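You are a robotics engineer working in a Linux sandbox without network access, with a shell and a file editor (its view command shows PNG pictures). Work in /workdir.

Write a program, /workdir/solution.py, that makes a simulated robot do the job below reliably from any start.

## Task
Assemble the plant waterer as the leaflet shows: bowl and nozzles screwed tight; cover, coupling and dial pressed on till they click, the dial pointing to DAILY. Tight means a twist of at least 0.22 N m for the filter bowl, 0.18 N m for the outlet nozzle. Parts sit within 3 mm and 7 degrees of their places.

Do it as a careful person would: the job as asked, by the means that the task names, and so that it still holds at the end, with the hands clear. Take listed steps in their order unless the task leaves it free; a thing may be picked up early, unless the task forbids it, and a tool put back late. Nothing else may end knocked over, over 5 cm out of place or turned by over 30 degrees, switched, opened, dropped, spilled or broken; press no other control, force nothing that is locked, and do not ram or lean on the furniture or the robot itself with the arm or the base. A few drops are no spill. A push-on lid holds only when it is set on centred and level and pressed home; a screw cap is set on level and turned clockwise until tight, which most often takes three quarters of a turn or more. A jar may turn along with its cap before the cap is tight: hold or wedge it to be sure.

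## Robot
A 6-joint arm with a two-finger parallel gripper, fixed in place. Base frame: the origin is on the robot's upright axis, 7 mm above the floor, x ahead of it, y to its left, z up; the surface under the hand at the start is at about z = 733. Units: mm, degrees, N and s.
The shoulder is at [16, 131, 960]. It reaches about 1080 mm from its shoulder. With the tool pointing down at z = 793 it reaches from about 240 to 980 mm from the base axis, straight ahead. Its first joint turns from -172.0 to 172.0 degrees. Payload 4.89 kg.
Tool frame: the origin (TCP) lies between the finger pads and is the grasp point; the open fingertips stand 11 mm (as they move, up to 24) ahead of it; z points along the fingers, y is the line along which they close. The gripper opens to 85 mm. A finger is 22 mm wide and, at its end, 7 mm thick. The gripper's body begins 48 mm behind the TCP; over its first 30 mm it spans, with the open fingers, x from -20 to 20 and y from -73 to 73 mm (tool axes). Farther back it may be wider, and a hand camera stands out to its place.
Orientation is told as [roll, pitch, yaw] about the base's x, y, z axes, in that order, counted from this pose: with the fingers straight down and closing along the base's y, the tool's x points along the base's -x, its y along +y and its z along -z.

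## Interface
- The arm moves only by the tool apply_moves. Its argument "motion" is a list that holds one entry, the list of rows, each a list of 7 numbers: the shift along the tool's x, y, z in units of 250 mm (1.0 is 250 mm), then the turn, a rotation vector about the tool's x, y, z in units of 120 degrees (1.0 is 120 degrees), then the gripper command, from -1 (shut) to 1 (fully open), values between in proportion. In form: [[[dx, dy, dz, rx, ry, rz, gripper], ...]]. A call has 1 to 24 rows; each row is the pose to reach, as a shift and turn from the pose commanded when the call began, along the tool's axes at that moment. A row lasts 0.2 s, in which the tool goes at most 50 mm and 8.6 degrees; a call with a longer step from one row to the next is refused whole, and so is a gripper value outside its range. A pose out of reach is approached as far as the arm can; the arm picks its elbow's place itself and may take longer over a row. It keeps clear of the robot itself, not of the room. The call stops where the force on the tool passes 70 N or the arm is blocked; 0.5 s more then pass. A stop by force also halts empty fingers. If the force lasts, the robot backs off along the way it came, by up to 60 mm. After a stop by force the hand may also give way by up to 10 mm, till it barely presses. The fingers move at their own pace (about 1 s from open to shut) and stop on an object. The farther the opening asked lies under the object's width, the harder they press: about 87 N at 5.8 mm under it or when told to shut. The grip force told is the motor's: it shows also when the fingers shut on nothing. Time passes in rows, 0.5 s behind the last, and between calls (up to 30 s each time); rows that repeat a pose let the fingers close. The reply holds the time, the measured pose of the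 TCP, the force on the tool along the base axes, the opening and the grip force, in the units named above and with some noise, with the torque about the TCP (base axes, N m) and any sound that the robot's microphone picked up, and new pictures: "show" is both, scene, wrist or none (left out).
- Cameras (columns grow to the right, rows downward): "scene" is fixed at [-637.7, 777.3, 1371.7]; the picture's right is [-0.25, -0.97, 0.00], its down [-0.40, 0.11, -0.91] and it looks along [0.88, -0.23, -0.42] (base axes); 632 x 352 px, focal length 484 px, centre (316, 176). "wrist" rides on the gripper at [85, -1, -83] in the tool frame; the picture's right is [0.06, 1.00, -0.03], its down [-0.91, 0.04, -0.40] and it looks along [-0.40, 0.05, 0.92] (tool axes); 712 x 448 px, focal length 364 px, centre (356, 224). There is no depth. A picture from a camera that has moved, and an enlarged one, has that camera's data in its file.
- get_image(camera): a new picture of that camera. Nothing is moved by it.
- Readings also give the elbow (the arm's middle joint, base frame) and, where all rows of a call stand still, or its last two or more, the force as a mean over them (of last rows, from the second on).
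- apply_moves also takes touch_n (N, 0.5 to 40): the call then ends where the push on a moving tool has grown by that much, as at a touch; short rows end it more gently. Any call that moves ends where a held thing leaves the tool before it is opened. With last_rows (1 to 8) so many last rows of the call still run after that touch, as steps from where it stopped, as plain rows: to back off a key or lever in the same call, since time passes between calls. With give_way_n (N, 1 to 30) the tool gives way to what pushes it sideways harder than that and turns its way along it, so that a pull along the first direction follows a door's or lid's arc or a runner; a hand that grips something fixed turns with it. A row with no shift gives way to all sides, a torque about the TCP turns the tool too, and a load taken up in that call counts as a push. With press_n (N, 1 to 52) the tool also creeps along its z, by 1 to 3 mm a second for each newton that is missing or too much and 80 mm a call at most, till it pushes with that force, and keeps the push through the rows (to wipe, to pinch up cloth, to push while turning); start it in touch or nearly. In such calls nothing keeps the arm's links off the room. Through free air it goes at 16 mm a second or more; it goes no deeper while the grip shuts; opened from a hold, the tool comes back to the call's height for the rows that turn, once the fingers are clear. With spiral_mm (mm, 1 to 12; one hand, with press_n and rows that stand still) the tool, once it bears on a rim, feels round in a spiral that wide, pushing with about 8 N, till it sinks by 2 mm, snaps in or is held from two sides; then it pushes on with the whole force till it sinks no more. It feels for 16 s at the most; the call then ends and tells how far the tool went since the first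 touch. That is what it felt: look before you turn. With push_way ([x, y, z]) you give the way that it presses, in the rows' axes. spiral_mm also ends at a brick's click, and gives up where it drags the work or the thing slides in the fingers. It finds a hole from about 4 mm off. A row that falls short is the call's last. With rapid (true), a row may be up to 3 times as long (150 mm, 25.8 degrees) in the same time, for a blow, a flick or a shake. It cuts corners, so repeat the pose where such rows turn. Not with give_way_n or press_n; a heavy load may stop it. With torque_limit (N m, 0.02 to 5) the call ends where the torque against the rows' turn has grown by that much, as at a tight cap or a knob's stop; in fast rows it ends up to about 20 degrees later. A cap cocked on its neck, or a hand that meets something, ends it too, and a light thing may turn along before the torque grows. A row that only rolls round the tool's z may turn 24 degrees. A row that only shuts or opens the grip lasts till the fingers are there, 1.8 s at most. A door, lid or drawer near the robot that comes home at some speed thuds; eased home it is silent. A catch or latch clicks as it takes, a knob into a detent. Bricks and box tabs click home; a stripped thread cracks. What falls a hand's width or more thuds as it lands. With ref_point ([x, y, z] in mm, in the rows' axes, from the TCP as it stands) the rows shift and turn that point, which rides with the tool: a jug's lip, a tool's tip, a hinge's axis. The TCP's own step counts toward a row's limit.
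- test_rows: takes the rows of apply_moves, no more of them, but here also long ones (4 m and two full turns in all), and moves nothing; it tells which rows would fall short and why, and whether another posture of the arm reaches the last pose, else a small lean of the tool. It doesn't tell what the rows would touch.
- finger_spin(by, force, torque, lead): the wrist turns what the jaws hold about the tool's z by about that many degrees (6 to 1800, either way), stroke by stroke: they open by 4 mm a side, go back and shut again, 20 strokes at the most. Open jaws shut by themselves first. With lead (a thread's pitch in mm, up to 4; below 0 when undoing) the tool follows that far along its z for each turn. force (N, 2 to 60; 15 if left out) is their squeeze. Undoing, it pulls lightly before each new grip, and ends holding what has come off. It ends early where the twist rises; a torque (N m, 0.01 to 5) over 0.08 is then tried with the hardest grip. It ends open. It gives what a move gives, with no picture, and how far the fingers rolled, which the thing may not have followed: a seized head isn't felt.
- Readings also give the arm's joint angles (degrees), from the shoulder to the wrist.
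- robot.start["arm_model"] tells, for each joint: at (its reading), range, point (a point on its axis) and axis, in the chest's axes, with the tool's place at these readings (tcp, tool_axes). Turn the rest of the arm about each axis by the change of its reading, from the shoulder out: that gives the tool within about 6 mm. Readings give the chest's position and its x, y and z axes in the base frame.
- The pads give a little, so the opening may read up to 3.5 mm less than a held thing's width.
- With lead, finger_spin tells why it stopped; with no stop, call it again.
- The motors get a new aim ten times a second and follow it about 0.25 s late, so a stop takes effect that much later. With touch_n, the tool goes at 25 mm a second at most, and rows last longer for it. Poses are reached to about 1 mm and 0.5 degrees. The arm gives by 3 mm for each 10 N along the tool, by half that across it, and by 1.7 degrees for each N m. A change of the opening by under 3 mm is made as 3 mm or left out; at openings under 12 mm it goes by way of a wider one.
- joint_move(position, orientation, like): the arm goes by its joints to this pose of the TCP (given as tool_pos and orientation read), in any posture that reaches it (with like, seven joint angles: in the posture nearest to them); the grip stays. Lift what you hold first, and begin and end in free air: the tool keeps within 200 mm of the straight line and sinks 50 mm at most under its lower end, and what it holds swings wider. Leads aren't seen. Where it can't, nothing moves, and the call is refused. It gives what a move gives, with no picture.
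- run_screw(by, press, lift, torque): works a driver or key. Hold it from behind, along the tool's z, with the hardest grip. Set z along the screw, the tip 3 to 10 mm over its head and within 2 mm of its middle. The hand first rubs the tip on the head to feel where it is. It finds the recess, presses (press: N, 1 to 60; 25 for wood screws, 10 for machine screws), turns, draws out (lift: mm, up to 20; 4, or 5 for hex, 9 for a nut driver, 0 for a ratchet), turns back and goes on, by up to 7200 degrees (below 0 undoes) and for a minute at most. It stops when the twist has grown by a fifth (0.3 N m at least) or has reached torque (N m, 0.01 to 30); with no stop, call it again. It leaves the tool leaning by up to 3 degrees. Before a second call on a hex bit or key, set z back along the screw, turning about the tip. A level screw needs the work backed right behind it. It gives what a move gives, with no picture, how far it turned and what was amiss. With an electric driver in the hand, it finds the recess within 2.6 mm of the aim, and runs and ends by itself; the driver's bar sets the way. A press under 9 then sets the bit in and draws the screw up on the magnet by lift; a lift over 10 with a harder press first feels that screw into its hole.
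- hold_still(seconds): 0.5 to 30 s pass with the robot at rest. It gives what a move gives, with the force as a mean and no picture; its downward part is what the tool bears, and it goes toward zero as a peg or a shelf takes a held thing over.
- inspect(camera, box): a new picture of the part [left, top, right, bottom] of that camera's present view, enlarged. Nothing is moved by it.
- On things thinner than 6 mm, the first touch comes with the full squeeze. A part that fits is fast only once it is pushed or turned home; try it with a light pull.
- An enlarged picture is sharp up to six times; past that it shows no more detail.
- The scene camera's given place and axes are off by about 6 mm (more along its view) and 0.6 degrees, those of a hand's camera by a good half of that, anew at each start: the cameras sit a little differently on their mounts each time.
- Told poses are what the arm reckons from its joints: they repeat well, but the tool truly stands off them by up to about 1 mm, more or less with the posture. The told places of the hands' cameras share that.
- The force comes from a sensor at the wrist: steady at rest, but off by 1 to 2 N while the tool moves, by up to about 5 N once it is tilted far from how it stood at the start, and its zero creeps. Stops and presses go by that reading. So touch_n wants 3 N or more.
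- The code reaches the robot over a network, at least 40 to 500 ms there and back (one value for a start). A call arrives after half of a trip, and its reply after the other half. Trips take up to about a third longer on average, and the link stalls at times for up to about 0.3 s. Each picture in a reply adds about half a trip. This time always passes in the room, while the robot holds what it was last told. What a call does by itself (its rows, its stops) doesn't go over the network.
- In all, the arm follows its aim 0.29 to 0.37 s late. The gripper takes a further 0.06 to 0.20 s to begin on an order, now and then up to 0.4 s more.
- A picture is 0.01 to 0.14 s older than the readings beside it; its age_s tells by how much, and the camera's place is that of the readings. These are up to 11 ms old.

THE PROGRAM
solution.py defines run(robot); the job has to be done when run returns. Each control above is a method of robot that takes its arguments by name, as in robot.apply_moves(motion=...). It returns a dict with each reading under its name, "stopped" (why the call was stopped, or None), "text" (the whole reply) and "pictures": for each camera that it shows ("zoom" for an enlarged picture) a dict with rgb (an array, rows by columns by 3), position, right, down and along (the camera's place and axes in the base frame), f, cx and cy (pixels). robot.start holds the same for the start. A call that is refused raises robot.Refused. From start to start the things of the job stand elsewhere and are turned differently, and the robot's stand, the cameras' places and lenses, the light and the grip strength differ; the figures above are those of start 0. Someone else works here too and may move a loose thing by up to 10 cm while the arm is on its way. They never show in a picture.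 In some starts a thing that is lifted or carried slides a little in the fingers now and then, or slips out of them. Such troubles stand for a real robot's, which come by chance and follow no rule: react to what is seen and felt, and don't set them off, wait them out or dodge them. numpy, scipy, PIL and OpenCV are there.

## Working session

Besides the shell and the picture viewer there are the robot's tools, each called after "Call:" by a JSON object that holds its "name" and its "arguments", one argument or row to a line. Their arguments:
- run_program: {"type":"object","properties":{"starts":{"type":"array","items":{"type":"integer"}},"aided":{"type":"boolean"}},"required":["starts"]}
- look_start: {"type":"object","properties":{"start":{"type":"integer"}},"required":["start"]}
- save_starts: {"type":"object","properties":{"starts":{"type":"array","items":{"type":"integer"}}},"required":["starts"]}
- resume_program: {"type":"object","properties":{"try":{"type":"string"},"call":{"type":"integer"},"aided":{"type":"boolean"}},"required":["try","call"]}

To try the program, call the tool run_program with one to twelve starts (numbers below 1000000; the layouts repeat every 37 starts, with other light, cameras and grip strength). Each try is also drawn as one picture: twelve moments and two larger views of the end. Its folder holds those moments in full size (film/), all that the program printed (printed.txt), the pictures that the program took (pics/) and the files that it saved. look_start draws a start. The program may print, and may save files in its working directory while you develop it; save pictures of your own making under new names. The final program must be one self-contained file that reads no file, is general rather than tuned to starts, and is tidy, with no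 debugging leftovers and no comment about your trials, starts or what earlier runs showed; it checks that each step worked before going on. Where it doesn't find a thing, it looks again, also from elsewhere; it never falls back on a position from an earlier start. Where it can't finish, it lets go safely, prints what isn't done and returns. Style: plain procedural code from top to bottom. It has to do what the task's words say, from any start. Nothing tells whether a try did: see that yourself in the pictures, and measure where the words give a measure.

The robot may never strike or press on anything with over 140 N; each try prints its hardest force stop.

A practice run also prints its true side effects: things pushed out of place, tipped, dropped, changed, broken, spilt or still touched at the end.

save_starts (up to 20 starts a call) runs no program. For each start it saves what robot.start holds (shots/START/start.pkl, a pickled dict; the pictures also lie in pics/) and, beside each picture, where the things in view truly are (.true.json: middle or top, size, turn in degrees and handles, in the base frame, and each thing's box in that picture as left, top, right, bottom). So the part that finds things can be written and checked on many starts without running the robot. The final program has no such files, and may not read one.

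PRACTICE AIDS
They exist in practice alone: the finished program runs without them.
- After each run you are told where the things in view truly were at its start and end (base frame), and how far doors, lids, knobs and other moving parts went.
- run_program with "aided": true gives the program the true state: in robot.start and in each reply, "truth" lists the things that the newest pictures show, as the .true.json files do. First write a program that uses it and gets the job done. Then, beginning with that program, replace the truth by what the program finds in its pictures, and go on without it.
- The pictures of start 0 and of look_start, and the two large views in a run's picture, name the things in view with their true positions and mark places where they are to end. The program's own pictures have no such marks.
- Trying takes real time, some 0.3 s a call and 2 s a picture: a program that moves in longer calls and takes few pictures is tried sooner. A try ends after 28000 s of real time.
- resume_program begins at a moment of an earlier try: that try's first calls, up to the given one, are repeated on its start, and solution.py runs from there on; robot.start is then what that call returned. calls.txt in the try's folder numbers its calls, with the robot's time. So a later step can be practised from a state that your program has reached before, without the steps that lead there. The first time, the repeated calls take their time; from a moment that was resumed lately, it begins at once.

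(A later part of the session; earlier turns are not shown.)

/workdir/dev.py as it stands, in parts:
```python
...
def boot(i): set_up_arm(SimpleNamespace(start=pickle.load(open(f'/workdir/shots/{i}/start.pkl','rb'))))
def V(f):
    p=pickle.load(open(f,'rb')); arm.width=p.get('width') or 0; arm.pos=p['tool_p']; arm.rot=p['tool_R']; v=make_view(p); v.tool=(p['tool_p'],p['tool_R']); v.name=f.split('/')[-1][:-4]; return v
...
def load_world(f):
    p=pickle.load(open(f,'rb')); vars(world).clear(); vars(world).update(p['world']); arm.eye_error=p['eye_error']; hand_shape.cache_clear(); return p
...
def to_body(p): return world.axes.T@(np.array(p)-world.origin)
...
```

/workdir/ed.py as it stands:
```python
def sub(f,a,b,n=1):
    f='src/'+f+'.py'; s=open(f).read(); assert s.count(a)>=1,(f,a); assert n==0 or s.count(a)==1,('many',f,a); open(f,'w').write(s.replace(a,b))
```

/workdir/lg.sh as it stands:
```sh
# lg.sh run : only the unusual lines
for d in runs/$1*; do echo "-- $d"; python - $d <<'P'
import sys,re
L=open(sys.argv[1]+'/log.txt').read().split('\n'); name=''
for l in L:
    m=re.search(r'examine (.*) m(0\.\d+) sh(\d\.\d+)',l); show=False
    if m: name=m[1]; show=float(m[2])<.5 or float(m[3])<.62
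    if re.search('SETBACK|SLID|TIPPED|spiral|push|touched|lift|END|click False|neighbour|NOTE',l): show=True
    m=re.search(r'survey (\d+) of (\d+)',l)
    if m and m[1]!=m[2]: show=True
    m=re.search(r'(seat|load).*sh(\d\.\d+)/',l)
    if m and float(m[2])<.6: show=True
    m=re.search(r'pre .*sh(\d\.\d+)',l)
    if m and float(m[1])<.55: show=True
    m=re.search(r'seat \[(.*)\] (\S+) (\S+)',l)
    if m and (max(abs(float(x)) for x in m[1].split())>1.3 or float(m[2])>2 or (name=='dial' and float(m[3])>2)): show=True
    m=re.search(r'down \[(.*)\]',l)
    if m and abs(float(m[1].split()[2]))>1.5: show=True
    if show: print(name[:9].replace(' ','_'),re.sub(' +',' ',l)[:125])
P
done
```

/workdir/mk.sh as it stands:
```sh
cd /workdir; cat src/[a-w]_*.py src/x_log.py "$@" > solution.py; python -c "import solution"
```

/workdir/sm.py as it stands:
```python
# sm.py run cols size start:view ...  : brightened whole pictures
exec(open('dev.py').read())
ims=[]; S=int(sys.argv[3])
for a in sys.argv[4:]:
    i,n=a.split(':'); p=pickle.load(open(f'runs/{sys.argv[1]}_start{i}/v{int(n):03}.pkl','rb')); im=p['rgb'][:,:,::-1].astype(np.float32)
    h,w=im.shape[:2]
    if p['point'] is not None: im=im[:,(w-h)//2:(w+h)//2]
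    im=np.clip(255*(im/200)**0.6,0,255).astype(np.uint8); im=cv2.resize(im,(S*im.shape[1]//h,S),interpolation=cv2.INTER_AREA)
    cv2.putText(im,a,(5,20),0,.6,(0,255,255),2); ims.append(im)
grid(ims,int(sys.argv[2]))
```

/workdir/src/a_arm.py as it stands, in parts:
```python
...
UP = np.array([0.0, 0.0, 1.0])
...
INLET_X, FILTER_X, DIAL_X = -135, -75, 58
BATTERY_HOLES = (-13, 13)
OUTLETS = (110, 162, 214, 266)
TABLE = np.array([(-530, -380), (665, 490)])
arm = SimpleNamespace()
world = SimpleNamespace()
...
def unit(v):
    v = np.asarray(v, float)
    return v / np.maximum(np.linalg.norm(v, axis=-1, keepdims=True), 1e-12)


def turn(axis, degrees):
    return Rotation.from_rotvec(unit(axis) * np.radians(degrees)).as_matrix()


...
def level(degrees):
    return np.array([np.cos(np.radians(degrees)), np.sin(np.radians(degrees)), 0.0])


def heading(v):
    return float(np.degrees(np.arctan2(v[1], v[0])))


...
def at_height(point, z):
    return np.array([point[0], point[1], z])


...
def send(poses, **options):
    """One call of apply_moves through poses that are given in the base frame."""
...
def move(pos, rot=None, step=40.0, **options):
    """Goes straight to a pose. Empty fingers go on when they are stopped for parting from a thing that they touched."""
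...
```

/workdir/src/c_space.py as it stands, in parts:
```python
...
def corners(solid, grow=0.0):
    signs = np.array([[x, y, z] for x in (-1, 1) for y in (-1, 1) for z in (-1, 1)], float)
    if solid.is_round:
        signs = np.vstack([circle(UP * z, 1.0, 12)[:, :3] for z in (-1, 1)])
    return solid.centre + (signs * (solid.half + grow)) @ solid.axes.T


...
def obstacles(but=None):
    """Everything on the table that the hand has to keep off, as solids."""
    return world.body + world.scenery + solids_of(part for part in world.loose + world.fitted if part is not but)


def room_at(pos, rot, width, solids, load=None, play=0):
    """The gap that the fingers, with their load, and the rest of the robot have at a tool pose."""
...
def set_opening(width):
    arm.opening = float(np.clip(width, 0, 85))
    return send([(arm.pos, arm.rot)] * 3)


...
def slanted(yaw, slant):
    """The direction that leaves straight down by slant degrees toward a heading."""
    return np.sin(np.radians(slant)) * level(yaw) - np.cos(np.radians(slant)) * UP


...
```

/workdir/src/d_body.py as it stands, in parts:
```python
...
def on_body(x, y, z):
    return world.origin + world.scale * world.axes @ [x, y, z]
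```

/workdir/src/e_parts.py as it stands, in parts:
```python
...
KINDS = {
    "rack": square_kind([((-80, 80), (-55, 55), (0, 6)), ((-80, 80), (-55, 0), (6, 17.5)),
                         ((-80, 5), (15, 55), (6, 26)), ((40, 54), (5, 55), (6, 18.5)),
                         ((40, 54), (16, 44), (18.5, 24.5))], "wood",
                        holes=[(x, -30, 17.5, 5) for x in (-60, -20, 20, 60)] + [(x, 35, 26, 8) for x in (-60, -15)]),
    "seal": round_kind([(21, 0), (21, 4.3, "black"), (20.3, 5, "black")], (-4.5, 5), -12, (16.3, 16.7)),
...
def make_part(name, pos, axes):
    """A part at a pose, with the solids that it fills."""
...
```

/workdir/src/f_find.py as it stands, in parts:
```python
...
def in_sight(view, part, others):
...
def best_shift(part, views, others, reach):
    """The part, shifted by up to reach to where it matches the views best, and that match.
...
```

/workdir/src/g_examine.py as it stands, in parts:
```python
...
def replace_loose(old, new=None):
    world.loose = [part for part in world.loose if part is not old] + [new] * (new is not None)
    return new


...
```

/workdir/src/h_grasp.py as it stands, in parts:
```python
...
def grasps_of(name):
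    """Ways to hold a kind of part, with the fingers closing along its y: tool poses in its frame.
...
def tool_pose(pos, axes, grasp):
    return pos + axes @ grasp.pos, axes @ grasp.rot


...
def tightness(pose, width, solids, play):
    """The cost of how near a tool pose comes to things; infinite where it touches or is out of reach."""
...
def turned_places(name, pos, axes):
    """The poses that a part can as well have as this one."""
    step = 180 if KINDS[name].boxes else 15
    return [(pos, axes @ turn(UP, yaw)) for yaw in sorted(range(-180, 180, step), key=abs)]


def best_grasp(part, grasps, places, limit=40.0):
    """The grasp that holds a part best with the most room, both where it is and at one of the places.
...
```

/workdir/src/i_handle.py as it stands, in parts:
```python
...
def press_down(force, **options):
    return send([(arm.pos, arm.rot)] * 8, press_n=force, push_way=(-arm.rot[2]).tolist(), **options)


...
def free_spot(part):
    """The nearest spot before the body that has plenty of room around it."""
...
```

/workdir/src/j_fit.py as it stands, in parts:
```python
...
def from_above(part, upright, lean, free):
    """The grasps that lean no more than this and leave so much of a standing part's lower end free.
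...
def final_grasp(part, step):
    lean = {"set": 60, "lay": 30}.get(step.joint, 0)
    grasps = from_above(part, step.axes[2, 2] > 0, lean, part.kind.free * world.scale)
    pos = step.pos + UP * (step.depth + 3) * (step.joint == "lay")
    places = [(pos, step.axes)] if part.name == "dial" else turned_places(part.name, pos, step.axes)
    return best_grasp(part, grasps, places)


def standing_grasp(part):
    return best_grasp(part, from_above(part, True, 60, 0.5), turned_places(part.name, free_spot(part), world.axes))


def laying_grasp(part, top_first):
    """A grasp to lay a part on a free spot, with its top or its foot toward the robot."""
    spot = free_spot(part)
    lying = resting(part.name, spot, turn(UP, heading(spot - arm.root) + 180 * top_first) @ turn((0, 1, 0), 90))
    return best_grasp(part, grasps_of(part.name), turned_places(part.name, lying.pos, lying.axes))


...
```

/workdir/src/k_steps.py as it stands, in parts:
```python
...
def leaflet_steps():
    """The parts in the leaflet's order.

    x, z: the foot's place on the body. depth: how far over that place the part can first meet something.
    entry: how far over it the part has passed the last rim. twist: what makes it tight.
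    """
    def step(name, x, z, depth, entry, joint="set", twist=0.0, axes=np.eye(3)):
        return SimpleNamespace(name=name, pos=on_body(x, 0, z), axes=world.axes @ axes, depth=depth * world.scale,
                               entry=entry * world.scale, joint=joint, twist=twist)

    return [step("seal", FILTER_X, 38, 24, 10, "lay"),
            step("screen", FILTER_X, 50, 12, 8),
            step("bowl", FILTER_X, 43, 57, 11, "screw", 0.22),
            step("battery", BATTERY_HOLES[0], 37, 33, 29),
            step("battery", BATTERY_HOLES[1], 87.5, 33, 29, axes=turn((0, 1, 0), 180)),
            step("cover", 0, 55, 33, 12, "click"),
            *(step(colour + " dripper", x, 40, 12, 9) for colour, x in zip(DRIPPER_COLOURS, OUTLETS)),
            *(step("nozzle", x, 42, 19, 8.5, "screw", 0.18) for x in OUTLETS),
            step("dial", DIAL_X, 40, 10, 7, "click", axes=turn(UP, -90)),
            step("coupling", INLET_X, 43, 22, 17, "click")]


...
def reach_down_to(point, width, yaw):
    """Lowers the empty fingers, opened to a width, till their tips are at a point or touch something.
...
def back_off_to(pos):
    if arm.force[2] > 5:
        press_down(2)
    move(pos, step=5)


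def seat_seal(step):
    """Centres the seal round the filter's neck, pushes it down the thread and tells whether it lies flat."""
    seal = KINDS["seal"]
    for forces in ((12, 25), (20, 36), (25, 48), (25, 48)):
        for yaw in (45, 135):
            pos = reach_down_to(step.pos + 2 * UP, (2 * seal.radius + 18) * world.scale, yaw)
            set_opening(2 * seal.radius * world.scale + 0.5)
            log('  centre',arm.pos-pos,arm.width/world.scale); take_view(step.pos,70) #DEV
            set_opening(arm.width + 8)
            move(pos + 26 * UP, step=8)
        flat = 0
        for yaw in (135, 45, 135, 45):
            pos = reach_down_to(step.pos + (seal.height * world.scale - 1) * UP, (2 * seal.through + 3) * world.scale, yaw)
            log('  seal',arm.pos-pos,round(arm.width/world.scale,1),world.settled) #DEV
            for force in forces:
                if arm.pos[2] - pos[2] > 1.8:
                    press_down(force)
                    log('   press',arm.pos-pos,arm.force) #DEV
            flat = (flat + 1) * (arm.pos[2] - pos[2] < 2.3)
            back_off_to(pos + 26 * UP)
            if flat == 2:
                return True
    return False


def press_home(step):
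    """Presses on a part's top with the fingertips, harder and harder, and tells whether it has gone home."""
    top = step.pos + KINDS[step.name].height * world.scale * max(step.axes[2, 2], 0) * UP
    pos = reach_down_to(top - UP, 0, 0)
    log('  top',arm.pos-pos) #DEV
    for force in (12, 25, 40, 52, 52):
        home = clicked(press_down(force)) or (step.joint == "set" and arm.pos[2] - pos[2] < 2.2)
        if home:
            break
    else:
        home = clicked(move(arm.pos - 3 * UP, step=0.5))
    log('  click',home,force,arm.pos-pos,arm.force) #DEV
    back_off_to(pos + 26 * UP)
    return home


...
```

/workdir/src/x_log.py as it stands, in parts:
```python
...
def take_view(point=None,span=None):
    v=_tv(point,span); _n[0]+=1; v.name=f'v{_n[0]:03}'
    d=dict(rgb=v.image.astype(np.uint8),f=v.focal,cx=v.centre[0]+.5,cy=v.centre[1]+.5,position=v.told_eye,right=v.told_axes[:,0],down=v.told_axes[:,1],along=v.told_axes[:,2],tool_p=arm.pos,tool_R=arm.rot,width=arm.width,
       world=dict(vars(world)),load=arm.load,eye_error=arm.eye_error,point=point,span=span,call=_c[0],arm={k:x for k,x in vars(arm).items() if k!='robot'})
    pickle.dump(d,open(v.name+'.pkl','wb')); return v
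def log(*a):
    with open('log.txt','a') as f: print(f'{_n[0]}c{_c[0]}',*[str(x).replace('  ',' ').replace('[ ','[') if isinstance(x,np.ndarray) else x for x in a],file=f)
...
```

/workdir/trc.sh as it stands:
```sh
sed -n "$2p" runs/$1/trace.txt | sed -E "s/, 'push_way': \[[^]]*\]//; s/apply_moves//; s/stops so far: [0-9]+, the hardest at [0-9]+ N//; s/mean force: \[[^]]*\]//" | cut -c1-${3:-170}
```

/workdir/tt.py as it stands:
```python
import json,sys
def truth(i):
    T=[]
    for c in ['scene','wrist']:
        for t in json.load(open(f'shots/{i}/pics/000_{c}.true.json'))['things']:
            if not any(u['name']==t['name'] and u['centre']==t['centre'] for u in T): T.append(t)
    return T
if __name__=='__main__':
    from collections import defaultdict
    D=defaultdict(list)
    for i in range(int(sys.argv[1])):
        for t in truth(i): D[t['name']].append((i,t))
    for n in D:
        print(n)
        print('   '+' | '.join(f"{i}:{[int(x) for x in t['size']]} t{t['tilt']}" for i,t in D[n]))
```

View /workdir/v/a.png

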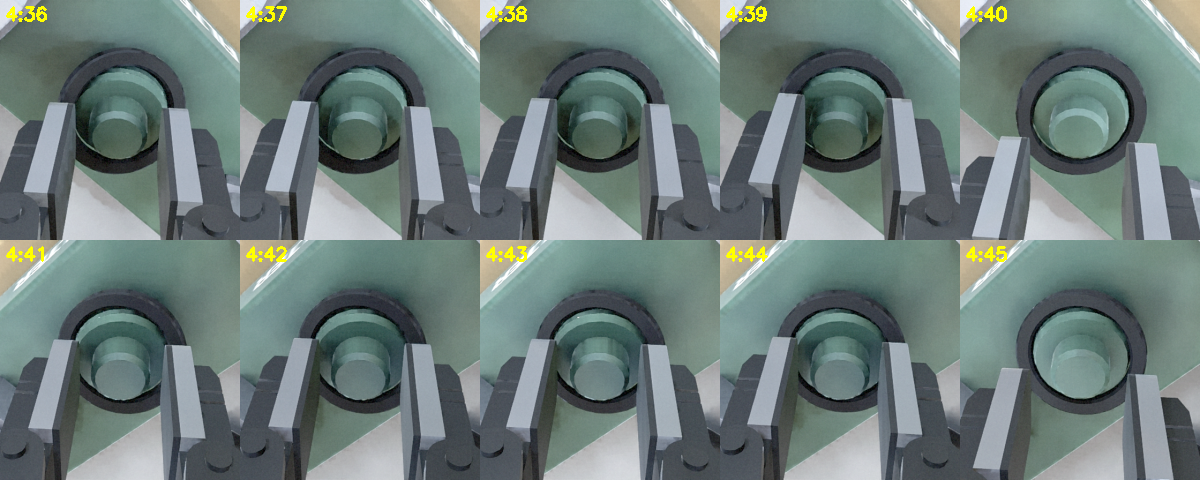

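```bash
cd /workdir && python - <<'P'
import re
s=open('src/k_steps.py').read()
a=s.index('def seat_seal(step):'); b=s.index('def press_home(step):')
s=s[:a]+'''def push_seal(z, opening, yaw, most):
    """Pushes the seal's top down to a height on the body, with the fingertips, and tells whether it got there."""
    pos = reach_down_to(on_body(FILTER_X, 0, z) - UP, opening * world.scale, yaw)
    log('  seal',arm.pos-pos,round(arm.width/world.scale,1),world.settled) #DEV
    if z == NECK_TOP and arm.pos[2] - pos[2] > 4:
        middle = at_height(pos, arm.pos[2])
        rub = [(middle + 2.2 * level(yaw), arm.rot) for yaw in range(0, 400, 20)] + [(middle, arm.rot)] * 2
        send(rub, press_n=6)
        log('   press',arm.pos-pos,arm.force) #DEV
    for force in range(12, most + 1, 12):
        if arm.pos[2] - pos[2] > 1.8:
            press_down(force)
            log('   press',arm.pos-pos,arm.force) #DEV
    there = arm.pos[2] - pos[2] < 2.3
    back_off_to(pos + 26 * UP)
    return there


def seat_seal(step):
    """Centres the seal on the filter's neck, starts it level, pushes it right down and tells whether it lies flat."""
    seal = KINDS["seal"]
    for most in (36, 48, 48):
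        for yaw in (45, 135):
            pos = reach_down_to(step.pos + 2 * UP, (2 * seal.radius + 18) * world.scale, yaw)
            set_opening(2 * seal.radius * world.scale + 0.5)
            log('  centre',arm.pos-pos,arm.width/world.scale); take_view(step.pos,70) #DEV
            set_opening(arm.width + 8)
            move(pos + 26 * UP, step=8)
        if any(push_seal(NECK_TOP, 26, yaw, most) for yaw in (135, 45)):
            flat = 0
            for yaw in (135, 45, 135, 45):
                flat = (flat + 1) * push_seal(BODY_TOP + seal.height, 2 * seal.through + 3, yaw, 48)
                if flat == 2:
                    return True
    return False


'''+s[b:]
s=s.replace('step("seal", FILTER_X, 38,','step("seal", FILTER_X, BODY_TOP,').replace('step("screen", FILTER_X, 50,','step("screen", FILTER_X, NECK_TOP,')
open('src/k_steps.py','w').write(s)
from ed import sub
sub('a_arm','BATTERY_HOLES = (-13, 13)\n','BODY_TOP, NECK_TOP = 38, 50\nBATTERY_HOLES = (-13, 13)\n')
P
cat > sl.sh <<'E'
for r in runs/$1*; do echo "$r: $(grep -E ' grip ' $r/log.txt | head -1 | sed -E 's/.*grip //; s/ err.*//') $(grep -E '  seal |   press|  centre' $r/log.txt | sed -E 's/^[0-9c]+ +//; s/ +/ /g; s/centre.*/C/; s/seal \[\S+ \S+ (\S+)\] (..).*/| T\2:\1/; s/press \[\S+ \S+ (\S+)\] \[\S+ \S+ (\S+)\..\]/\1@\2/' | tr '\n' ' ')"; done
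E
sh mk.sh
```

```text
(no output)
```

Call:
{"name": "run_program", "arguments": {
  "starts": [0,6,7,8,10,11]
}}

```text
start 0: the program ran to its end; ended at 2370 s after 930 calls; force stops 0; side effects: none; picture: runs/024_start0/film.png
truly, at the start (base frame, mm): filter seal middle [412.0, 618.0, 754.0], turned -49.0 degrees; filter screen middle [948.0, 225.0, 758.0], turned 31.0 degrees; timer battery middle [293.0, 435.0, 758.0], turned 11.0 degrees; timer battery middle [347.0, 700.0, 764.0], turned -49.0 degrees; blue dripper middle [508.0, 395.0, 743.0], turned -148.0 degrees; red dripper middle [548.0, 693.0, 743.0], turned 65.0 degrees; yellow dripper middle [633.0, 476.0, 743.0], turned -7.0 degrees; white dripper middle [517.0, 778.0, 743.0], turned -15.0 degrees; filter bowl middle [886.0, 282.0, 754.0], turned -28.0 degrees; battery cover middle [788.0, 350.0, 751.0], turned -53.0 degrees; timer dial middle [842.0, 54.0, 742.0], turned 101.0 degrees; hose coupling middle [188.0, 722.0, 748.0], turned 5.0 degrees; outlet nozzle middle [649.0, 542.0, 746.0], turned -61.0 degrees; outlet nozzle middle [917.0, 119.0, 746.0], turned 136.0 degrees; outlet nozzle middle [696.0, 419.0, 746.0], turned -58.0 degrees; outlet nozzle middle [520.0, 269.0, 746.0], turned 114.0 degrees
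truly, at the end (base frame, mm): filter seal middle [489.0, 498.0, 773.0], turned -128.0 degrees; filter bowl middle [489.0, 497.0, 808.0], turned -8.0 degrees; battery cover middle [541.0, 445.0, 806.0], turned 135.0 degrees; timer dial middle [581.0, 405.0, 781.0], turned -45.0 degrees; hose coupling middle [448.0, 539.0, 800.0], turned -152.0 degrees; outlet nozzle middle [617.0, 369.0, 792.0], turned -21.0 degrees; outlet nozzle middle [688.0, 297.0, 792.0], turned 18.0 degrees; outlet nozzle middle [724.0, 261.0, 792.0], turned 123.0 degrees; outlet nozzle middle [652.0, 333.0, 792.0], turned 124.0 degrees; parts block middle [360.0, 633.0, 746.0], turned -49.0 degrees; leaflet middle [825.0, 675.0, 863.0], turned -46.0 degrees
Setback: the arm was stopped on its way: stopped in row 4: the held thing left the tool; the commanded pose is now the measured one
Setback: the fingers have missed the dial
The waterer is assembled.

start 6: the program ran to its end; ended at 2043 s after 826 calls; force stops 0; side effects: none; picture: runs/024_start6/film.png
truly, at the start (base frame, mm): filter seal middle [196.0, 768.0, 770.0], turned -13.0 degrees; filter screen middle [513.0, 520.0, 773.0], turned -89.0 degrees; timer battery middle [202.0, 536.0, 774.0], turned 106.0 degrees; timer battery middle [97.0, 795.0, 779.0], turned -13.0 degrees; blue dripper middle [285.0, 775.0, 759.0], turned -29.0 degrees; red dripper middle [238.0, 582.0, 759.0], turned 158.0 degrees; yellow dripper middle [438.0, 726.0, 759.0], turned -95.0 degrees; white dripper middle [383.0, 659.0, 759.0], turned -84.0 degrees; filter bowl middle [433.0, 265.0, 770.0], turned 170.0 degrees; battery cover middle [553.0, 192.0, 767.0], turned -118.0 degrees; timer dial middle [621.0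, 501.0, 758.0], turned -51.0 degrees; hose coupling middle [286.0, 462.0, 764.0], turned 130.0 degrees; outlet nozzle middle [449.0, 543.0, 762.0], turned 169.0 degrees; outlet nozzle middle [523.0, 691.0, 762.0], turned -95.0 degrees; outlet nozzle middle [634.0, 225.0, 762.0], turned 64.0 degrees; outlet nozzle middle [676.0, 526.0, 762.0], turned 135.0 degrees
truly, at the end (base frame, mm): filter seal middle [331.0, 561.0, 788.0], turned -129.0 degrees; filter bowl middle [330.0, 561.0, 823.0], turned 66.0 degrees; battery cover middle [379.0, 508.0, 821.0], turned 133.0 degrees; timer dial middle [418.0, 467.0, 797.0], turned -47.0 degrees; hose coupling middle [291.0, 603.0, 815.0], turned -163.0 degrees; outlet nozzle middle [554.0, 321.0, 808.0], turned 119.0 degrees; outlet nozzle middle [486.0, 394.0, 808.0], turned -56.0 degrees; outlet nozzle middle [452.0, 431.0, 808.0], turned -121.0 degrees; outlet nozzle middle [520.0, 358.0, 808.0], turned 89.0 degrees; parts block middle [146.0, 750.0, 762.0], turned -13.0 degrees; leaflet middle [639.0, 798.0, 883.0], turned -45.0 degrees
The waterer is assembled.

start 7: the program ran to its end; ended at 2190 s after 880 calls; force stops 0; side effects: none; picture: runs/024_start7/film.png
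truly, at the start (base frame, mm): filter seal middle [210.0, 598.0, 758.0], turned -38.0 degrees; filter screen middle [551.0, 319.0, 761.0], turned 177.0 degrees; timer battery middle [395.0, 658.0, 761.0], turned -50.0 degrees; timer battery middle [135.0, 663.0, 767.0], turned -38.0 degrees; blue dripper middle [386.0, 727.0, 748.0], turned -47.0 degrees; red dripper middle [259.0, 877.0, 748.0], turned 28.0 degrees; yellow dripper middle [444.0, 646.0, 748.0], turned 138.0 degrees; white dripper middle [247.0, 451.0, 748.0], turned 123.0 degrees; filter bowl middle [825.0, 164.0, 758.0], turned -162.0 degrees; battery cover middle [878.0, 350.0, 755.0], turned 121.0 degrees; timer dial middle [804.0, 365.0, 746.0], turned 158.0 degrees; hose coupling middle [665.0, 469.0, 752.0], turned 112.0 degrees; outlet nozzle middle [459.0, 411.0, 750.0], turned -77.0 degrees; outlet nozzle middle [577.0, 556.0, 750.0], turned 94.0 degrees; outlet nozzle middle [507.0, 593.0, 750.0], turned -60.0 degrees; outlet nozzle middle [728.0, 401.0, 750.0], turned -66.0 degrees
truly, at the end (base frame, mm): filter seal middle [403.0, 546.0, 776.0], turned -129.0 degrees; filter bowl middle [404.0, 546.0, 809.0], turned 23.0 degrees; battery cover middle [457.0, 501.0, 807.0], turned -40.0 degrees; timer dial middle [498.0, 467.0, 784.0], turned -40.0 degrees; hose coupling middle [361.0, 582.0, 801.0], turned 43.0 degrees; outlet nozzle middle [645.0, 342.0, 794.0], turned -80.0 degrees; outlet nozzle middle [534.0, 436.0, 794.0], turned -132.0 degrees; outlet nozzle middle [571.0, 405.0, 794.0], turned -58.0 degrees; outlet nozzle middle [608.0, 373.0, 794.0], turned -68.0 degrees; parts block middle [158.0, 603.0, 750.0], turned -38.0 degrees
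Setback: the seal did not come along
The waterer is assembled.

start 8: the program ran to its end; ended at 2565 s after 890 calls; force stops 0; side effects: none; picture: runs/024_start8/film.png
truly, at the start (base frame, mm): filter seal middle [365.0, 801.0, 758.0], turned -31.0 degrees; filter screen middle [753.0, 230.0, 762.0], turned 75.0 degrees; timer battery middle [531.0, 754.0, 762.0], turned 7.0 degrees; timer battery middle [280.0, 859.0, 767.0], turned -149.0 degrees; blue dripper middle [389.0, 909.0, 748.0], turned -30.0 degrees; red dripper middle [171.0, 796.0, 748.0], turned -91.0 degrees; yellow dripper middle [366.0, 460.0, 748.0], turned -30.0 degrees; white dripper middle [290.0, 612.0, 748.0], turned -153.0 degrees; filter bowl middle [719.0, 332.0, 758.0], turned 162.0 degrees; battery cover middle [541.0, 604.0, 756.0], turned -133.0 degrees; timer dial middle [724.0, 559.0, 747.0], turned 139.0 degrees; hose coupling middle [432.0, 432.0, 752.0], turned 125.0 degrees; outlet nozzle middle [216.0, 544.0, 750.0], turned -145.0 degrees; outlet nozzle middle [611.0, 323.0, 750.0], turned -98.0 degrees; outlet nozzle middle [461.0, 615.0, 750.0], turned -11.0 degrees; outlet nozzle middle [552.0, 249.0, 750.0], turned 156.0 degrees
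truly, at the end (base frame, mm): filter seal middle [363.0, 617.0, 776.0], turned -133.0 degrees; filter bowl middle [362.0, 617.0, 810.0], turned 121.0 degrees; battery cover middle [413.0, 569.0, 808.0], turned 136.0 degrees; timer dial middle [451.0, 532.0, 784.0], turned -44.0 degrees; hose coupling middle [322.0, 656.0, 801.0], turned -149.0 degrees; outlet nozzle middle [486.0, 498.0, 795.0], turned -113.0 degrees; outlet nozzle middle [555.0, 431.0, 795.0], turned -135.0 degrees; outlet nozzle middle [590.0, 398.0, 795.0], turned -108.0 degrees; outlet nozzle middle [521.0, 465.0, 795.0], turned -167.0 degrees; parts block middle [312.0, 803.0, 750.0], turned -30.0 degrees
The waterer is assembled.

start 10: the program ran to its end; ended at 1590 s after 732 calls; force stops 0; side effects: none; picture: runs/024_start10/film.png
truly, at the start (base frame, mm): filter seal middle [299.0, 713.0, 750.0], turned -40.0 degrees; filter screen middle [792.0, 364.0, 753.0], turned 40.0 degrees; timer battery middle [199.0, 461.0, 754.0], turned -109.0 degrees; timer battery middle [226.0, 780.0, 759.0], turned -40.0 degrees; blue dripper middle [457.0, 592.0, 740.0], turned 109.0 degrees; red dripper middle [242.0, 576.0, 740.0], turned -153.0 degrees; yellow dripper middle [391.0, 318.0, 740.0], turned -137.0 degrees; white dripper middle [294.0, 848.0, 740.0], turned -20.0 degrees; filter bowl middle [794.0, 134.0, 750.0], turned -121.0 degrees; battery cover middle [636.0, -66.0, 747.0], turned -154.0 degrees; hose coupling middle [631.0, 440.0, 744.0], turned -110.0 degrees; outlet nozzle middle [512.0, 190.0, 742.0], turned 160.0 degrees; outlet nozzle middle [922.0, 326.0, 742.0], turned 111.0 degrees; outlet nozzle middle [564.0, 496.0, 742.0], turned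 172.0 degrees; outlet nozzle middle [570.0, 151.0, 742.0], turned -3.0 degrees; parts block middle [248.0, 719.0, 742.0], turned -40.0 degrees
truly, at the end (base frame, mm): filter seal middle [414.0, 494.0, 768.0], turned -141.0 degrees; timer battery middle [204.0, 456.0, 736.0], turned 162.0 degrees; timer battery middle [226.0, 780.0, 759.0], turned -40.0 degrees; blue dripper middle [457.0, 592.0, 740.0], turned 109.0 degrees; red dripper middle [242.0, 576.0, 740.0], turned -153.0 degrees; yellow dripper middle [391.0, 318.0, 740.0], turned -137.0 degrees; white dripper middle [294.0, 848.0, 740.0], turned -20.0 degrees; filter bowl middle [414.0, 494.0, 802.0], turned 21.0 degrees; battery cover middle [636.0, -66.0, 747.0], turned -154.0 degrees; timer dial middle [887.0, 129.0, 738.0], turned -12.0 degrees; outlet nozzle middle [512.0, 190.0, 742.0], turned 160.0 degrees; outlet nozzle middle [922.0, 326.0, 742.0], turned 111.0 degrees; outlet nozzle middle [564.0, 496.0, 742.0], turned 172.0 degrees; outlet nozzle middle [570.0, 151.0, 742.0], turned -3.0 degrees; parts block middle [248.0, 719.0, 742.0], turned -40.0 degrees
Setback: the arm was stopped on its way: stopped in row 4: the held thing left the tool; the commanded pose is now the measured one
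Setback: the battery did not come along
Setback: the battery could not be turned the right way up
Setback: the battery could not be turned the right way up
Setback: the battery could not be turned the right way up
Not fitted: battery, battery, cover, blue dripper, red dripper, yellow dripper, white dripper, nozzle, nozzle, nozzle, nozzle, dial, coupling

start 11: the program ran to its end; ended at 2160 s after 888 calls; force stops 0; side effects: none; picture: runs/024_start11/film.png
truly, at the start (base frame, mm): filter seal middle [232.0, 735.0, 755.0], turned 128.0 degrees; filter screen middle [642.0, 235.0, 759.0], turned 97.0 degrees; timer battery middle [454.0, 513.0, 759.0], turned 1.0 degrees; timer battery middle [177.0, 818.0, 764.0], turned 19.0 degrees; blue dripper middle [171.0, 496.0, 745.0], turned 66.0 degrees; red dripper middle [358.0, 760.0, 745.0], turned -84.0 degrees; yellow dripper middle [196.0, 564.0, 745.0], turned 158.0 degrees; white dripper middle [165.0, 621.0, 745.0], turned 22.0 degrees; filter bowl middle [776.0, 170.0, 755.0], turned -100.0 degrees; battery cover middle [801.0, 448.0, 752.0], turned 169.0 degrees; timer dial middle [566.0, 211.0, 744.0], turned 75.0 degrees; hose coupling middle [553.0, 642.0, 749.0], turned 106.0 degrees; outlet nozzle middle [368.0, 344.0, 747.0], turned -90.0 degrees; outlet nozzle middle [700.0, 470.0, 747.0], turned 115.0 degrees; outlet nozzle middle [729.0, 265.0, 747.0], turned -90.0 degrees; outlet nozzle middle [896.0, 254.0, 747.0], turned 137.0 degrees
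truly, at the end (base frame, mm): filter seal middle [345.0, 524.0, 773.0], turned 53.0 degrees; filter bowl middle [345.0, 524.0, 807.0], turned -8.0 degrees; battery cover middle [398.0, 478.0, 805.0], turned -40.0 degrees; timer dial middle [440.0, 443.0, 781.0], turned -41.0 degrees; hose coupling middle [302.0, 560.0, 799.0], turned -135.0 degrees; outlet nozzle middle [588.0, 318.0, 792.0], turned 48.0 degrees; outlet nozzle middle [477.0, 412.0, 792.0], turned 43.0 degrees; outlet nozzle middle [514.0, 381.0, 792.0], turned 45.0 degrees; outlet nozzle middle [551.0, 349.0, 792.0], turned 47.0 degrees; parts block middle [180.0, 753.0, 747.0], turned -57.0 degrees
The waterer is assembled.
```

```bash
cd /workdir && sh sl.sh 024; sh lg.sh '024_start[0678]' | cut -c1-105;  sh lg.sh 024_start11 | cut -c1-105; grep -A60 "seat" runs/024_start10/log.txt | sed -n '/examine battery/,$p' | sed -E 's/ +/ /g' | cut -c1-112 | head -34
```

```text
runs/024_start0: w-8.1 f4 C C | T26:7.9 6.5@6 4.9@11 1.4@23 | T35:8.1 5.6@11 0.4@23 | T35:0.7 
runs/024_start10: w-5.5 f6 C C | T25:4.2 1.5@4 | T35:7.8 0.7@7 | T35:0.6 
runs/024_start11: w-1.2 f3 C C | T26:7.4 5.5@7 4.6@10 1.0@24 | T35:7.0 3.9@10 0.4@23 | T35:5.8 4.7@14 1.4@22 
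runs/024_start6: w-10.0 f5 C C | T25:7.9 1.5@4 | T35:5.6 0.2@11 | T35:0.3 
runs/024_start7: w-9.3 f6 C C | T26:7.5 4.1@5 1.2@11 | T36:6.8 3.7@11 0.3@24 | T35:0.6 
runs/024_start8: w-6.6 f5 C C | T25:7.0 4.8@6 2.6@11 1.8@23 | T35:8.0 6.3@11 0.5@23 | T35:0.8 
-- runs/024_start0
screen 43c162 load [-1.4 -0.1 -1.1] [-0.1 -0.0 0.0] sh0.82/0.82 f50 SLID 
bowl 56c216 examine bowl m0.75 sh0.61 [-0.0 -0.2 0.6] z 1.1 tilt 0
nozzle 130c505 load [-0.1 -0.1 -2.1] [-0.0 1.7 -0.0] sh0.88/0.88 f79 SLID 
nozzle 135c527 SETBACK the arm was stopped on its way: stopped in row 4: the held thing left the tool; th
dial 210c801 SETBACK the fingers have missed the dial
coupling 242c913 spiral [0.3 -0.6 1.0] [0.0 0.8 -0.4]
coupling 244c930 END wall 1683 cpu 142
-- runs/024_start6
nozzle 130c475 load [-0.1 0.0 -1.8] [0.0 0.7 0.1] sh0.96/0.96 f73 SLID 
coupling 211c799 load [-0.6 0.1 -1.0] [-0.0 -0.0 -0.0] sh0.80/0.80 f66 SLID 
coupling 214c826 END wall 1448 cpu 64
-- runs/024_start7
seal 33c81 lift [-0.1 -0.2 31.7] [0.3 -0.2 0.1] -9.557650993609936 0.3
seal 34c84 SETBACK the seal did not come along
coupling 225c880 END wall 1541 cpu 93
-- runs/024_start8
bowl 52c200 load [1.5 0.5 0.1] [-0.0 -0.1 -0.1] sh0.79/0.79 f51 SLID 
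bowl 52c202 down [0.4 0.1 2.0]
battery 77c302 spiral [0.7 -0.1 -0.2] [-0.1 0.7 2.3]
blue_drip 101c402 spiral [-0.2 -0.7 0.0] [-0.3 1.9 1.3]
white_dri 128c503 spiral [-0.3 -0.9 1.8] [0.3 1.4 1.5]
nozzle 149c583 examine nozzle m0.45 sh0.92 [-0.1 -0.5 0.3] z 0.3 tilt 90
nozzle 166c654 load [1.3 0.3 -1.0] [0.0 3.2 0.1] sh0.87/0.87 f51 TIPPED
nozzle 166c655 down [1.1 -0.0 8.2]
nozzle 173c683 spiral [-0.5 -0.6 5.6] [-0.8 0.6 2.5]
coupling 220c890 END wall 1723 cpu 75
-- runs/024_start11
seal 37c131 seat [0.0 -0.0 1.7] 0.0 0.0 sh0.92/0.92
coupling 226c888 END wall 1523 cpu 68
65c226 examine battery m0.77 sh0.90 [-0.2 0.6 -0.5] z -0.5 tilt 0
66c230 pick lean0 hold9 low36.1 play4 c4.6+0.0+0.0 roll0 pre [0.1 0.4 -0.0] sh0.90
66c233 grip w-0.2 f42 err [0.7 -0.2 -0.5] F [-0.3 -0.7 1.1] s0.2
66c235 SETBACK the arm was stopped on its way: stopped in row 4: the held thing left the tool; the commanded pos
76c260 survey 14 of 14
80c268 examine battery m0.81 sh0.78 [-0.1 0.7 -0.6] z -0.6 tilt 90
81c273 pick lean75 hold14 low21.8 play4 c3.3+0.8+0.0 roll0 pre [-0.3 -0.1 -0.0] sh0.74
81c277 grip w-0.2 f42 err [-0.8 -0.3 0.2] F [-0.2 -0.2 0.6] s0.3
81c278 lift [-0.3 -1.2 44.5] [-0.4 -0.1 0.0] -13.006160060566566 32.3
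82c281 SETBACK the battery did not come along
92c312 survey 12 of 14
96c320 examine battery m0.81 sh0.70 [0.2 0.5 -0.3] z -1.0 tilt 90
97c325 pick lean90 hold11 low-8.0 play4 c4.2+0.1+0.0 roll0 pre [-0.3 0.1 -0.0] sh0.70
97c328 grip w-0.2 f42 err [-0.2 0.4 -0.1] F [-0.4 -0.6 0.5] s0.1
98c332 load [-1.0 -0.1 1.4] [-0.0 -1.6 0.1] sh0.93/0.93 f42 
98c334 down [0.5 0.1 -1.5]
102c344 examine battery m0.80 sh0.87 [0.1 0.2 -0.3] z -1.7 tilt 90
103c349 pick lean90 hold11 low-8.0 play4 c4.2+1.2+0.0 roll0 pre [-0.1 0.2 -0.0] sh0.84
103c352 grip w-0.2 f42 err [-0.4 -0.1 -0.1] F [-0.3 -0.2 0.5] s0.0
104c355 load [-1.1 0.1 0.7] [0.0 -1.8 -0.1] sh0.94/0.94 f42 
104c357 down [-0.1 0.7 -2.0]
108c367 examine battery m0.80 sh0.82 [0.2 -0.6 0.0] z -1.9 tilt 90
109c372 pick lean90 hold11 low-8.0 play4 c4.2+1.6+0.0 roll-0 pre [0.1 0.6 -0.0] sh0.85
109c378 grip w-0.2 f42 err [-0.6 -0.0 0.3] F [-0.3 -0.4 1.1] s0.5
110c381 load [-1.3 0.3 1.1] [-0.0 -1.3 0.3] sh0.93/0.93 f42 
110c383 down [0.3 0.3 -1.6]
114c393 examine battery m0.80 sh0.75 [0.1 0.2 0.2] z -1.4 tilt 90
115c398 pick lean90 hold11 low-8.0 play4 c4.2+0.6+0.0 roll0 pre [0.0 0.3 -0.0] sh0.79
115c402 grip w-0.2 f41 err [-0.1 0.3 -0.2] F [-0.9 -0.5 0.7] s0.4
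116c405 load [-1.1 0.3 1.1] [-0.0 -1.2 0.2] sh0.93/0.93 f42 
116c407 down [0.2 0.3 -1.5]
120c417 examine battery m0.81 sh0.85 [0.1 -0.0 0.0] z -1.5 tilt 90
121c422 pick lean90 hold11 low-8.0 play4 c4.2+0.8+0.0 roll0 pre [-0.2 0.1 -0.0] sh0.83
121c425 grip w-0.2 f42 err [-0.7 -0.7 0.4] F [-0.4 -0.6 0.5] s0.3
```

```bash
cd /workdir && cat > /tmp/t.py <<'P'
exec(open('dev.py').read())
boot(10); load_world('runs/024_start10/v109.pkl'); arm.width=30
print([p.name for p in world.loose])
b=min([p for p in world.loose if p.name=='battery'],key=lambda p:p.centre[2]); print(b.centre,to_body(b.centre),b.axes[:,2],arm.root,world.scale)
sp=free_spot(b); print(sp,to_body(sp))
G=from_above(b,True,60,0.5); print(len(G), sorted({g.lean for g in G}))
places=turned_places('battery',sp,world.axes); S=obstacles(but=b)
for lean in (40,45,50,60):
    g=[x for x in G if x.lean==lean]
    th=[min(tightness(tool_pose(*pl,x),x.width,S,4) for pl in places[::2]) for x in g[::5]]
    he=[tightness(tool_pose(b.pos,b.axes@turn(UP,heading(b.axes[2])),x),x.width,S,2) for x in g[::5]]
    print(lean,len(g),np.array(th).round(0),np.array(he).round(0))
print(standing_grasp(b), final_grasp(b,world.steps[0]) is not None, world.steps[0].axes[2,2], len(world.steps))
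P
python /tmp/t.py; python sm.py 024 4 280 10:81 10:82 10:97 10:98; sh trc.sh 024_start10 276,279
```

```text
['rack', 'coupling', 'nozzle', 'nozzle', 'nozzle', 'battery', 'dial', 'blue dripper', 'red dripper', 'white dripper', 'yellow dripper', 'battery']
[204.7  456.3  734.58] [-190.1  -175.07    4.63] [-0.3  -0.95  0.  ] [ 60.1  -0.1 959.9] 0.9290114328976119
[204.82 456.27 729.95] [-190. -175.    0.]
558 [0, 10, 20, 30, 40, 45, 50, 60]
40 68 [0. 0. 0. 0. 0. 0. 0. 0. 0. 0. 0. 0. 0. 0.] [inf inf inf inf inf inf inf inf inf inf inf inf inf inf]
45 70 [0. 0. 0. 0. 0. 0. 0. 0. 0. 0. 0. 0. 0. 0.] [inf inf inf inf inf inf inf inf inf inf inf inf inf inf]
50 70 [ 0.  0.  0.  0.  0.  0.  0. inf 10.  2.  0.  0.  0.  0.] [inf inf inf inf inf inf inf inf inf inf inf inf inf inf]
60 70 [ 0.  0.  0.  0.  0.  0.  0. inf inf inf inf inf inf  8.] [inf inf inf inf inf inf inf inf inf inf inf inf inf inf]
None False 1.0 13
276   3 [199.0, 410.1, 758.9] [0.2, -15.0, 89.3] [0.0, 0.0, 0.6] [-0.04, -0.05, 0.02] 12.8 24.2 
277   3 [199.0, 410.1, 758.9] [0.2, -15.0, 89.3] [-0.2, -0.2, 0.6] [0.0, -0.07, 0.01] 12.8 41.6 
278   8 [198.7, 408.9, 803.4] [0.1, -15.1, 89.3] [-0.4, -0.1, 0.0] [0.01, -0.1, 0.0] 0.0 32.3 stopped in row 7: the held thing left the tool; the commanded pose is now th
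279 inspect  
```

View /workdir/v/a.png

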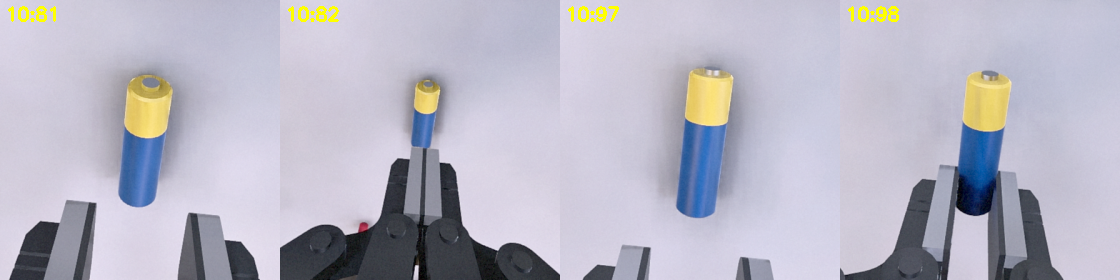

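```bash
cd /workdir && python - <<'P'
from ed import sub
sub('h_grasp','for depth in (1, 3, 5, 8, 13)]','for depth in (-3, -1, 1, 3, 5, 8, 13)]')
sub('h_grasp','''    solids = obstacles(but=part)
    steps =''','''    solids, over_table = obstacles(but=part), lowest_point(part) - world.table
    stands_at = part.pos - UP * over_table * (over_table < 2.5)
    steps =''')
sub('h_grasp','pose = tool_pose(part.pos, part.axes, turned)','pose = tool_pose(stands_at, part.axes, turned)')
sub('f_find','''def resting(name, spot, axes):''','''def lowest_point(part):
    return min(solid.centre[2] - solid.half[2] * abs(solid.axes[2, 2])
               - np.linalg.norm(solid.half[:2] * solid.axes[2, :2], 1 + solid.is_round) for solid in part.solids)


def resting(name, spot, axes):''')
sub('f_find','''    lowest = min(corners(solid)[:, 2].min() for solid in part.solids)
    return make_part(name, spot - at_height(part.centre, lowest), axes)''','''    return make_part(name, spot - at_height(part.centre, lowest_point(part)), axes)''')
P
cat > t_chain.py <<'P'
exec(open('dev.py').read())
from multiprocessing import Pool
def job(k):
    boot(10); load_world('runs/024_start10/v040.pkl'); arm.width=40
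    steps=leaflet_steps(); st=steps[k]; world.fitted=[make_part(s.name,s.pos,s.axes) for s in steps[:k]]
    base=[make_part(p.name,p.pos,p.axes) for p in world.loose]
    for s in steps[1:k+1]: base.pop([i for i,p in enumerate(base) if p.name==s.name][0])
    out=[]; t=time.time()
    poses=[('up',np.eye(3)),('over',turn((0,1,0),180))]+[(f's{y}',world.axes@turn(UP,y)@turn((0,1,0),90)) for y in (0,100,260)]
    if 'dripper' in st.name: poses.append(('t',turn((0,1,0),76)))
    if st.name=='cover': poses+= [(f'l{y}',world.axes@turn(UP,y)@turn((1,0,0),90)) for y in (0,180)]
    for nm,ax in poses:
        part=resting(st.name,on_body(0,0,0)+world.axes@(120,-230,0),ax); world.loose=base+[part]; ch=''
        for _ in range(5):
            pl=final_grasp(part,st); kind='F'
            if not pl:
                up=st.axes[2,2]>0
                pl=up and standing_grasp(part); kind='S'
                if not pl: pl=laying_grasp(part,up); kind='L'
            if not pl: ch+='NONE'; break
            ch+=kind+re.sub(r'lean(\d+) hold(\d+).*',r'\1/\2',pl[0].info)
            if kind=='F': break
            part=replace_loose(part,make_part(part.name,*pl[1]))
        else: ch+='LOOP'
        out.append(nm+':'+ch)
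    return f'{st.name} {time.time()-t:.0f}s '+' '.join(out)
with Pool(6) as p: print('\n'.join(p.map(job,[int(a) for a in sys.argv[1:]] or [1,2,3,4,5,7,11,14,15])))
P
nproc; OMP_NUM_THREADS=1 python t_chain.py
```

```text
2
screen 68s up:F0/24 over:L135/17F60/19 s0:F60/19 s100:F60/19 s260:L90/22F60/19
bowl 72s up:F0/23 over:L135/24S60/24F0/23 s0:S60/24F0/23 s100:S60/24F0/23 s260:L90/22S60/24F0/23
battery 87s up:F0/9 over:L120/11S60/11F0/9 s0:S60/11F0/9 s100:S60/11F0/9 s260:L75/14S60/11F0/9
battery 120s up:L50/10L105/14L105/14L105/14L105/14LOOP over:F180/11 s0:L105/14L105/14L105/14L105/14L105/14LOOP s100:L105/14L105/14L105/14L105/14L105/14LOOP s260:L75/14L105/14L105/14L105/14L105/14LOOP
cover 18s up:F0/17 over:L120/15S50/24F0/17 s0:S50/24F0/17 s100:S50/24F0/17 s260:L90/22S50/24F0/17 l0:NONE l180:S60/24F0/17
red dripper 29s up:F0/5 over:NONE s0:S60/5F0/5 s100:S60/5F0/5 s260:L90/7S60/5F0/5 t:S60/7F0/5
nozzle 35s up:F0/16 over:L135/17S60/12F0/16 s0:S60/12F0/16 s100:S60/12F0/16 s260:L90/20S60/12F0/16
dial 32s up:F0/12 over:L120/11S60/11F0/12 s0:S60/11F0/12 s100:S60/11F0/12 s260:L90/15S60/11F0/12
coupling 31s up:F0/21 over:L135/22S60/21F0/21 s0:S60/21F0/21 s100:S60/21F0/21 s260:L90/22S60/21F0/21
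```

```bash
cd /workdir && python - <<'P'
from ed import sub
sub('k_steps','''    entry: how far over it the part has passed the last rim. twist: what makes it tight.
    """
    def step(name, x, z, depth, entry, joint="set", twist=0.0, axes=np.eye(3)):
        return SimpleNamespace(name=name, pos=on_body(x, 0, z), axes=world.axes @ axes, depth=depth * world.scale,
                               entry=entry * world.scale, joint=joint, twist=twist)
''','''    entry: how far over it the part has passed the last rim. early: how far over it the fingers may let go.
    twist: what makes it tight.
    """
    def step(name, x, z, depth, entry, joint="set", twist=0.0, early=0, axes=np.eye(3)):
        return SimpleNamespace(name=name, pos=on_body(x, 0, z), axes=world.axes @ axes, depth=depth * world.scale,
                               entry=entry * world.scale, joint=joint, twist=twist, early=early * world.scale)
''')
sub('k_steps','24, 10, "lay")','24, 10, "lay", early=25)')
sub('k_steps','37, 33, 29),','37, 33, 29, early=14),')
sub('k_steps','87.5, 33, 29, axes','87.5, 33, 29, early=14, axes')
sub('k_steps','''    if step.joint != "lay" and (min(room_at(pos + UP, rot, arm.width, obstacles())) < 0
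                                or lean > {"set": 70, "click": 8, "screw": 3}[step.joint]):''','''    if (min(room_at(pos + (step.early + 1) * UP, rot, arm.width, obstacles())) < 0
            or lean > {"click": 8, "screw": 3}.get(step.joint, 70)):''')
sub('j_fit','''    pos = step.pos + UP * (step.depth + 3) * (step.joint == "lay")
    places = [(pos, step.axes)] if part.name == "dial" else turned_places(part.name, pos, step.axes)
    return best_grasp(part, grasps, places)
''','''    for early in sorted({step.early * (step.joint == "lay"), step.early}):
        pos = step.pos + early * UP
        plan = best_grasp(part, grasps, turned_places(part.name, pos, step.axes)[:1 if part.name == "dial" else None])
        if plan:
            return plan
    return None
''')
sub('e_parts','(0, 49), 38)','(0, 49), 22)')
sub('j_fit','''    """A grasp to lay a part on a free spot, with its top or its foot toward the robot."""
    spot = free_spot(part)
    lying = resting(part.name, spot, turn(UP, heading(spot - arm.root) + 180 * top_first) @ turn((0, 1, 0), 90))
    return best_grasp(part, grasps_of(part.name), turned_places(part.name, lying.pos, lying.axes))
''','''    """A grasp to lay a part on a free spot, with its top or its foot toward the robot.

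    If the hand can't lean enough for that, the part is set down aslant, so that it tips onto its side.
    """
    spot = free_spot(part)
    for slant in (0, 25, 40):
        top = slanted(heading(spot - arm.root) + 180 * top_first, 90 + slant * round(part.axes[2, 2]))
        places = [resting(part.name, spot, axes) for _, axes in turned_places(part.name, spot, pointing(top), 90)]
        plan = best_grasp(part, grasps_of(part.name), [(place.pos, place.axes) for place in places])
        if plan or abs(part.axes[2, 2]) < 0.5:
            break
    return plan
''')
sub('h_grasp','''def turned_places(name, pos, axes):
    """The poses that a part can as well have as this one."""
    step = 180 if KINDS[name].boxes else 15''','''def turned_places(name, pos, axes, square_step=180):
    """The poses that a part can as well have as this one."""
    step = square_step if KINDS[name].boxes else 15''')
sub('h_grasp','alike = len(places) > 2','alike = len(places) > 4')
sub('a_arm','''def heading(v):''','''def pointing(z):
    """Axes with this z and a level y."""
    y = unit(np.cross(UP, z))
    return np.column_stack([np.cross(y, z), y, z])


def heading(v):''')
P
OMP_NUM_THREADS=1 python t_chain.py 3 4 5 7
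cat > /tmp/t.py <<'P'
exec(open('dev.py').read())
boot(10); vs=[V(f'runs/024_start10/v{n:03}.pkl') for n in range(83,93)]; load_world('runs/024_start10/v092.pkl')
for p in world.loose:
    if p.name in('cover','nozzle'): print(p.name,to_body(p.centre),[int(bool(in_sight(v,p,[]))) for v in vs],best_shift(p,vs,[],4)[1])
P
python /tmp/t.py; grep survey runs/024_start10/log.txt
```

```text
battery 57s up:F0/11 over:L120/11F60/11 s0:F60/11 s100:F60/11 s260:L75/14F60/11
battery 68s up:L50/10F120/11 over:F180/12 s0:F120/11 s100:L105/14F120/11 s260:F120/11
cover 8s up:F0/17 over:L135/24S60/24F0/17 s0:S50/24F0/17 s100:S50/24F0/17 s260:L90/22S50/24F0/17 l0:L90/22S60/24F0/17 l180:S60/24F0/17
red dripper 20s up:F0/5 over:NONE s0:S60/5F0/5 s100:S60/5F0/5 s260:L90/7S60/5F0/5 t:S60/7F0/5
cover [ 485.14 -236.38   17.19] [0, 0, 0, 0, 0, 0, 0, 0, 0, 0] 0.0
nozzle [ 284.27 -129.84   11.8 ] [0, 0, 0, 1, 0, 0, 0, 0, 0, 0] 0.6403339434434749
nozzle [ 216.32 -144.02   11.8 ] [0, 0, 0, 1, 0, 0, 0, 0, 0, 0] 0.6940831534414234
nozzle [406.74 243.36  11.8 ] [0, 0, 0, 0, 0, 0, 0, 1, 1, 1] 0.6315793912530051
nozzle [ 35.41 107.67  11.8 ] [1, 1, 1, 0, 1, 0, 1, 1, 1, 0] 0.6783407772560924
27c61 survey 17 of 17
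76c260 survey 14 of 14
92c312 survey 12 of 14
132c458 survey 14 of 14
172c606 survey 14 of 14
```

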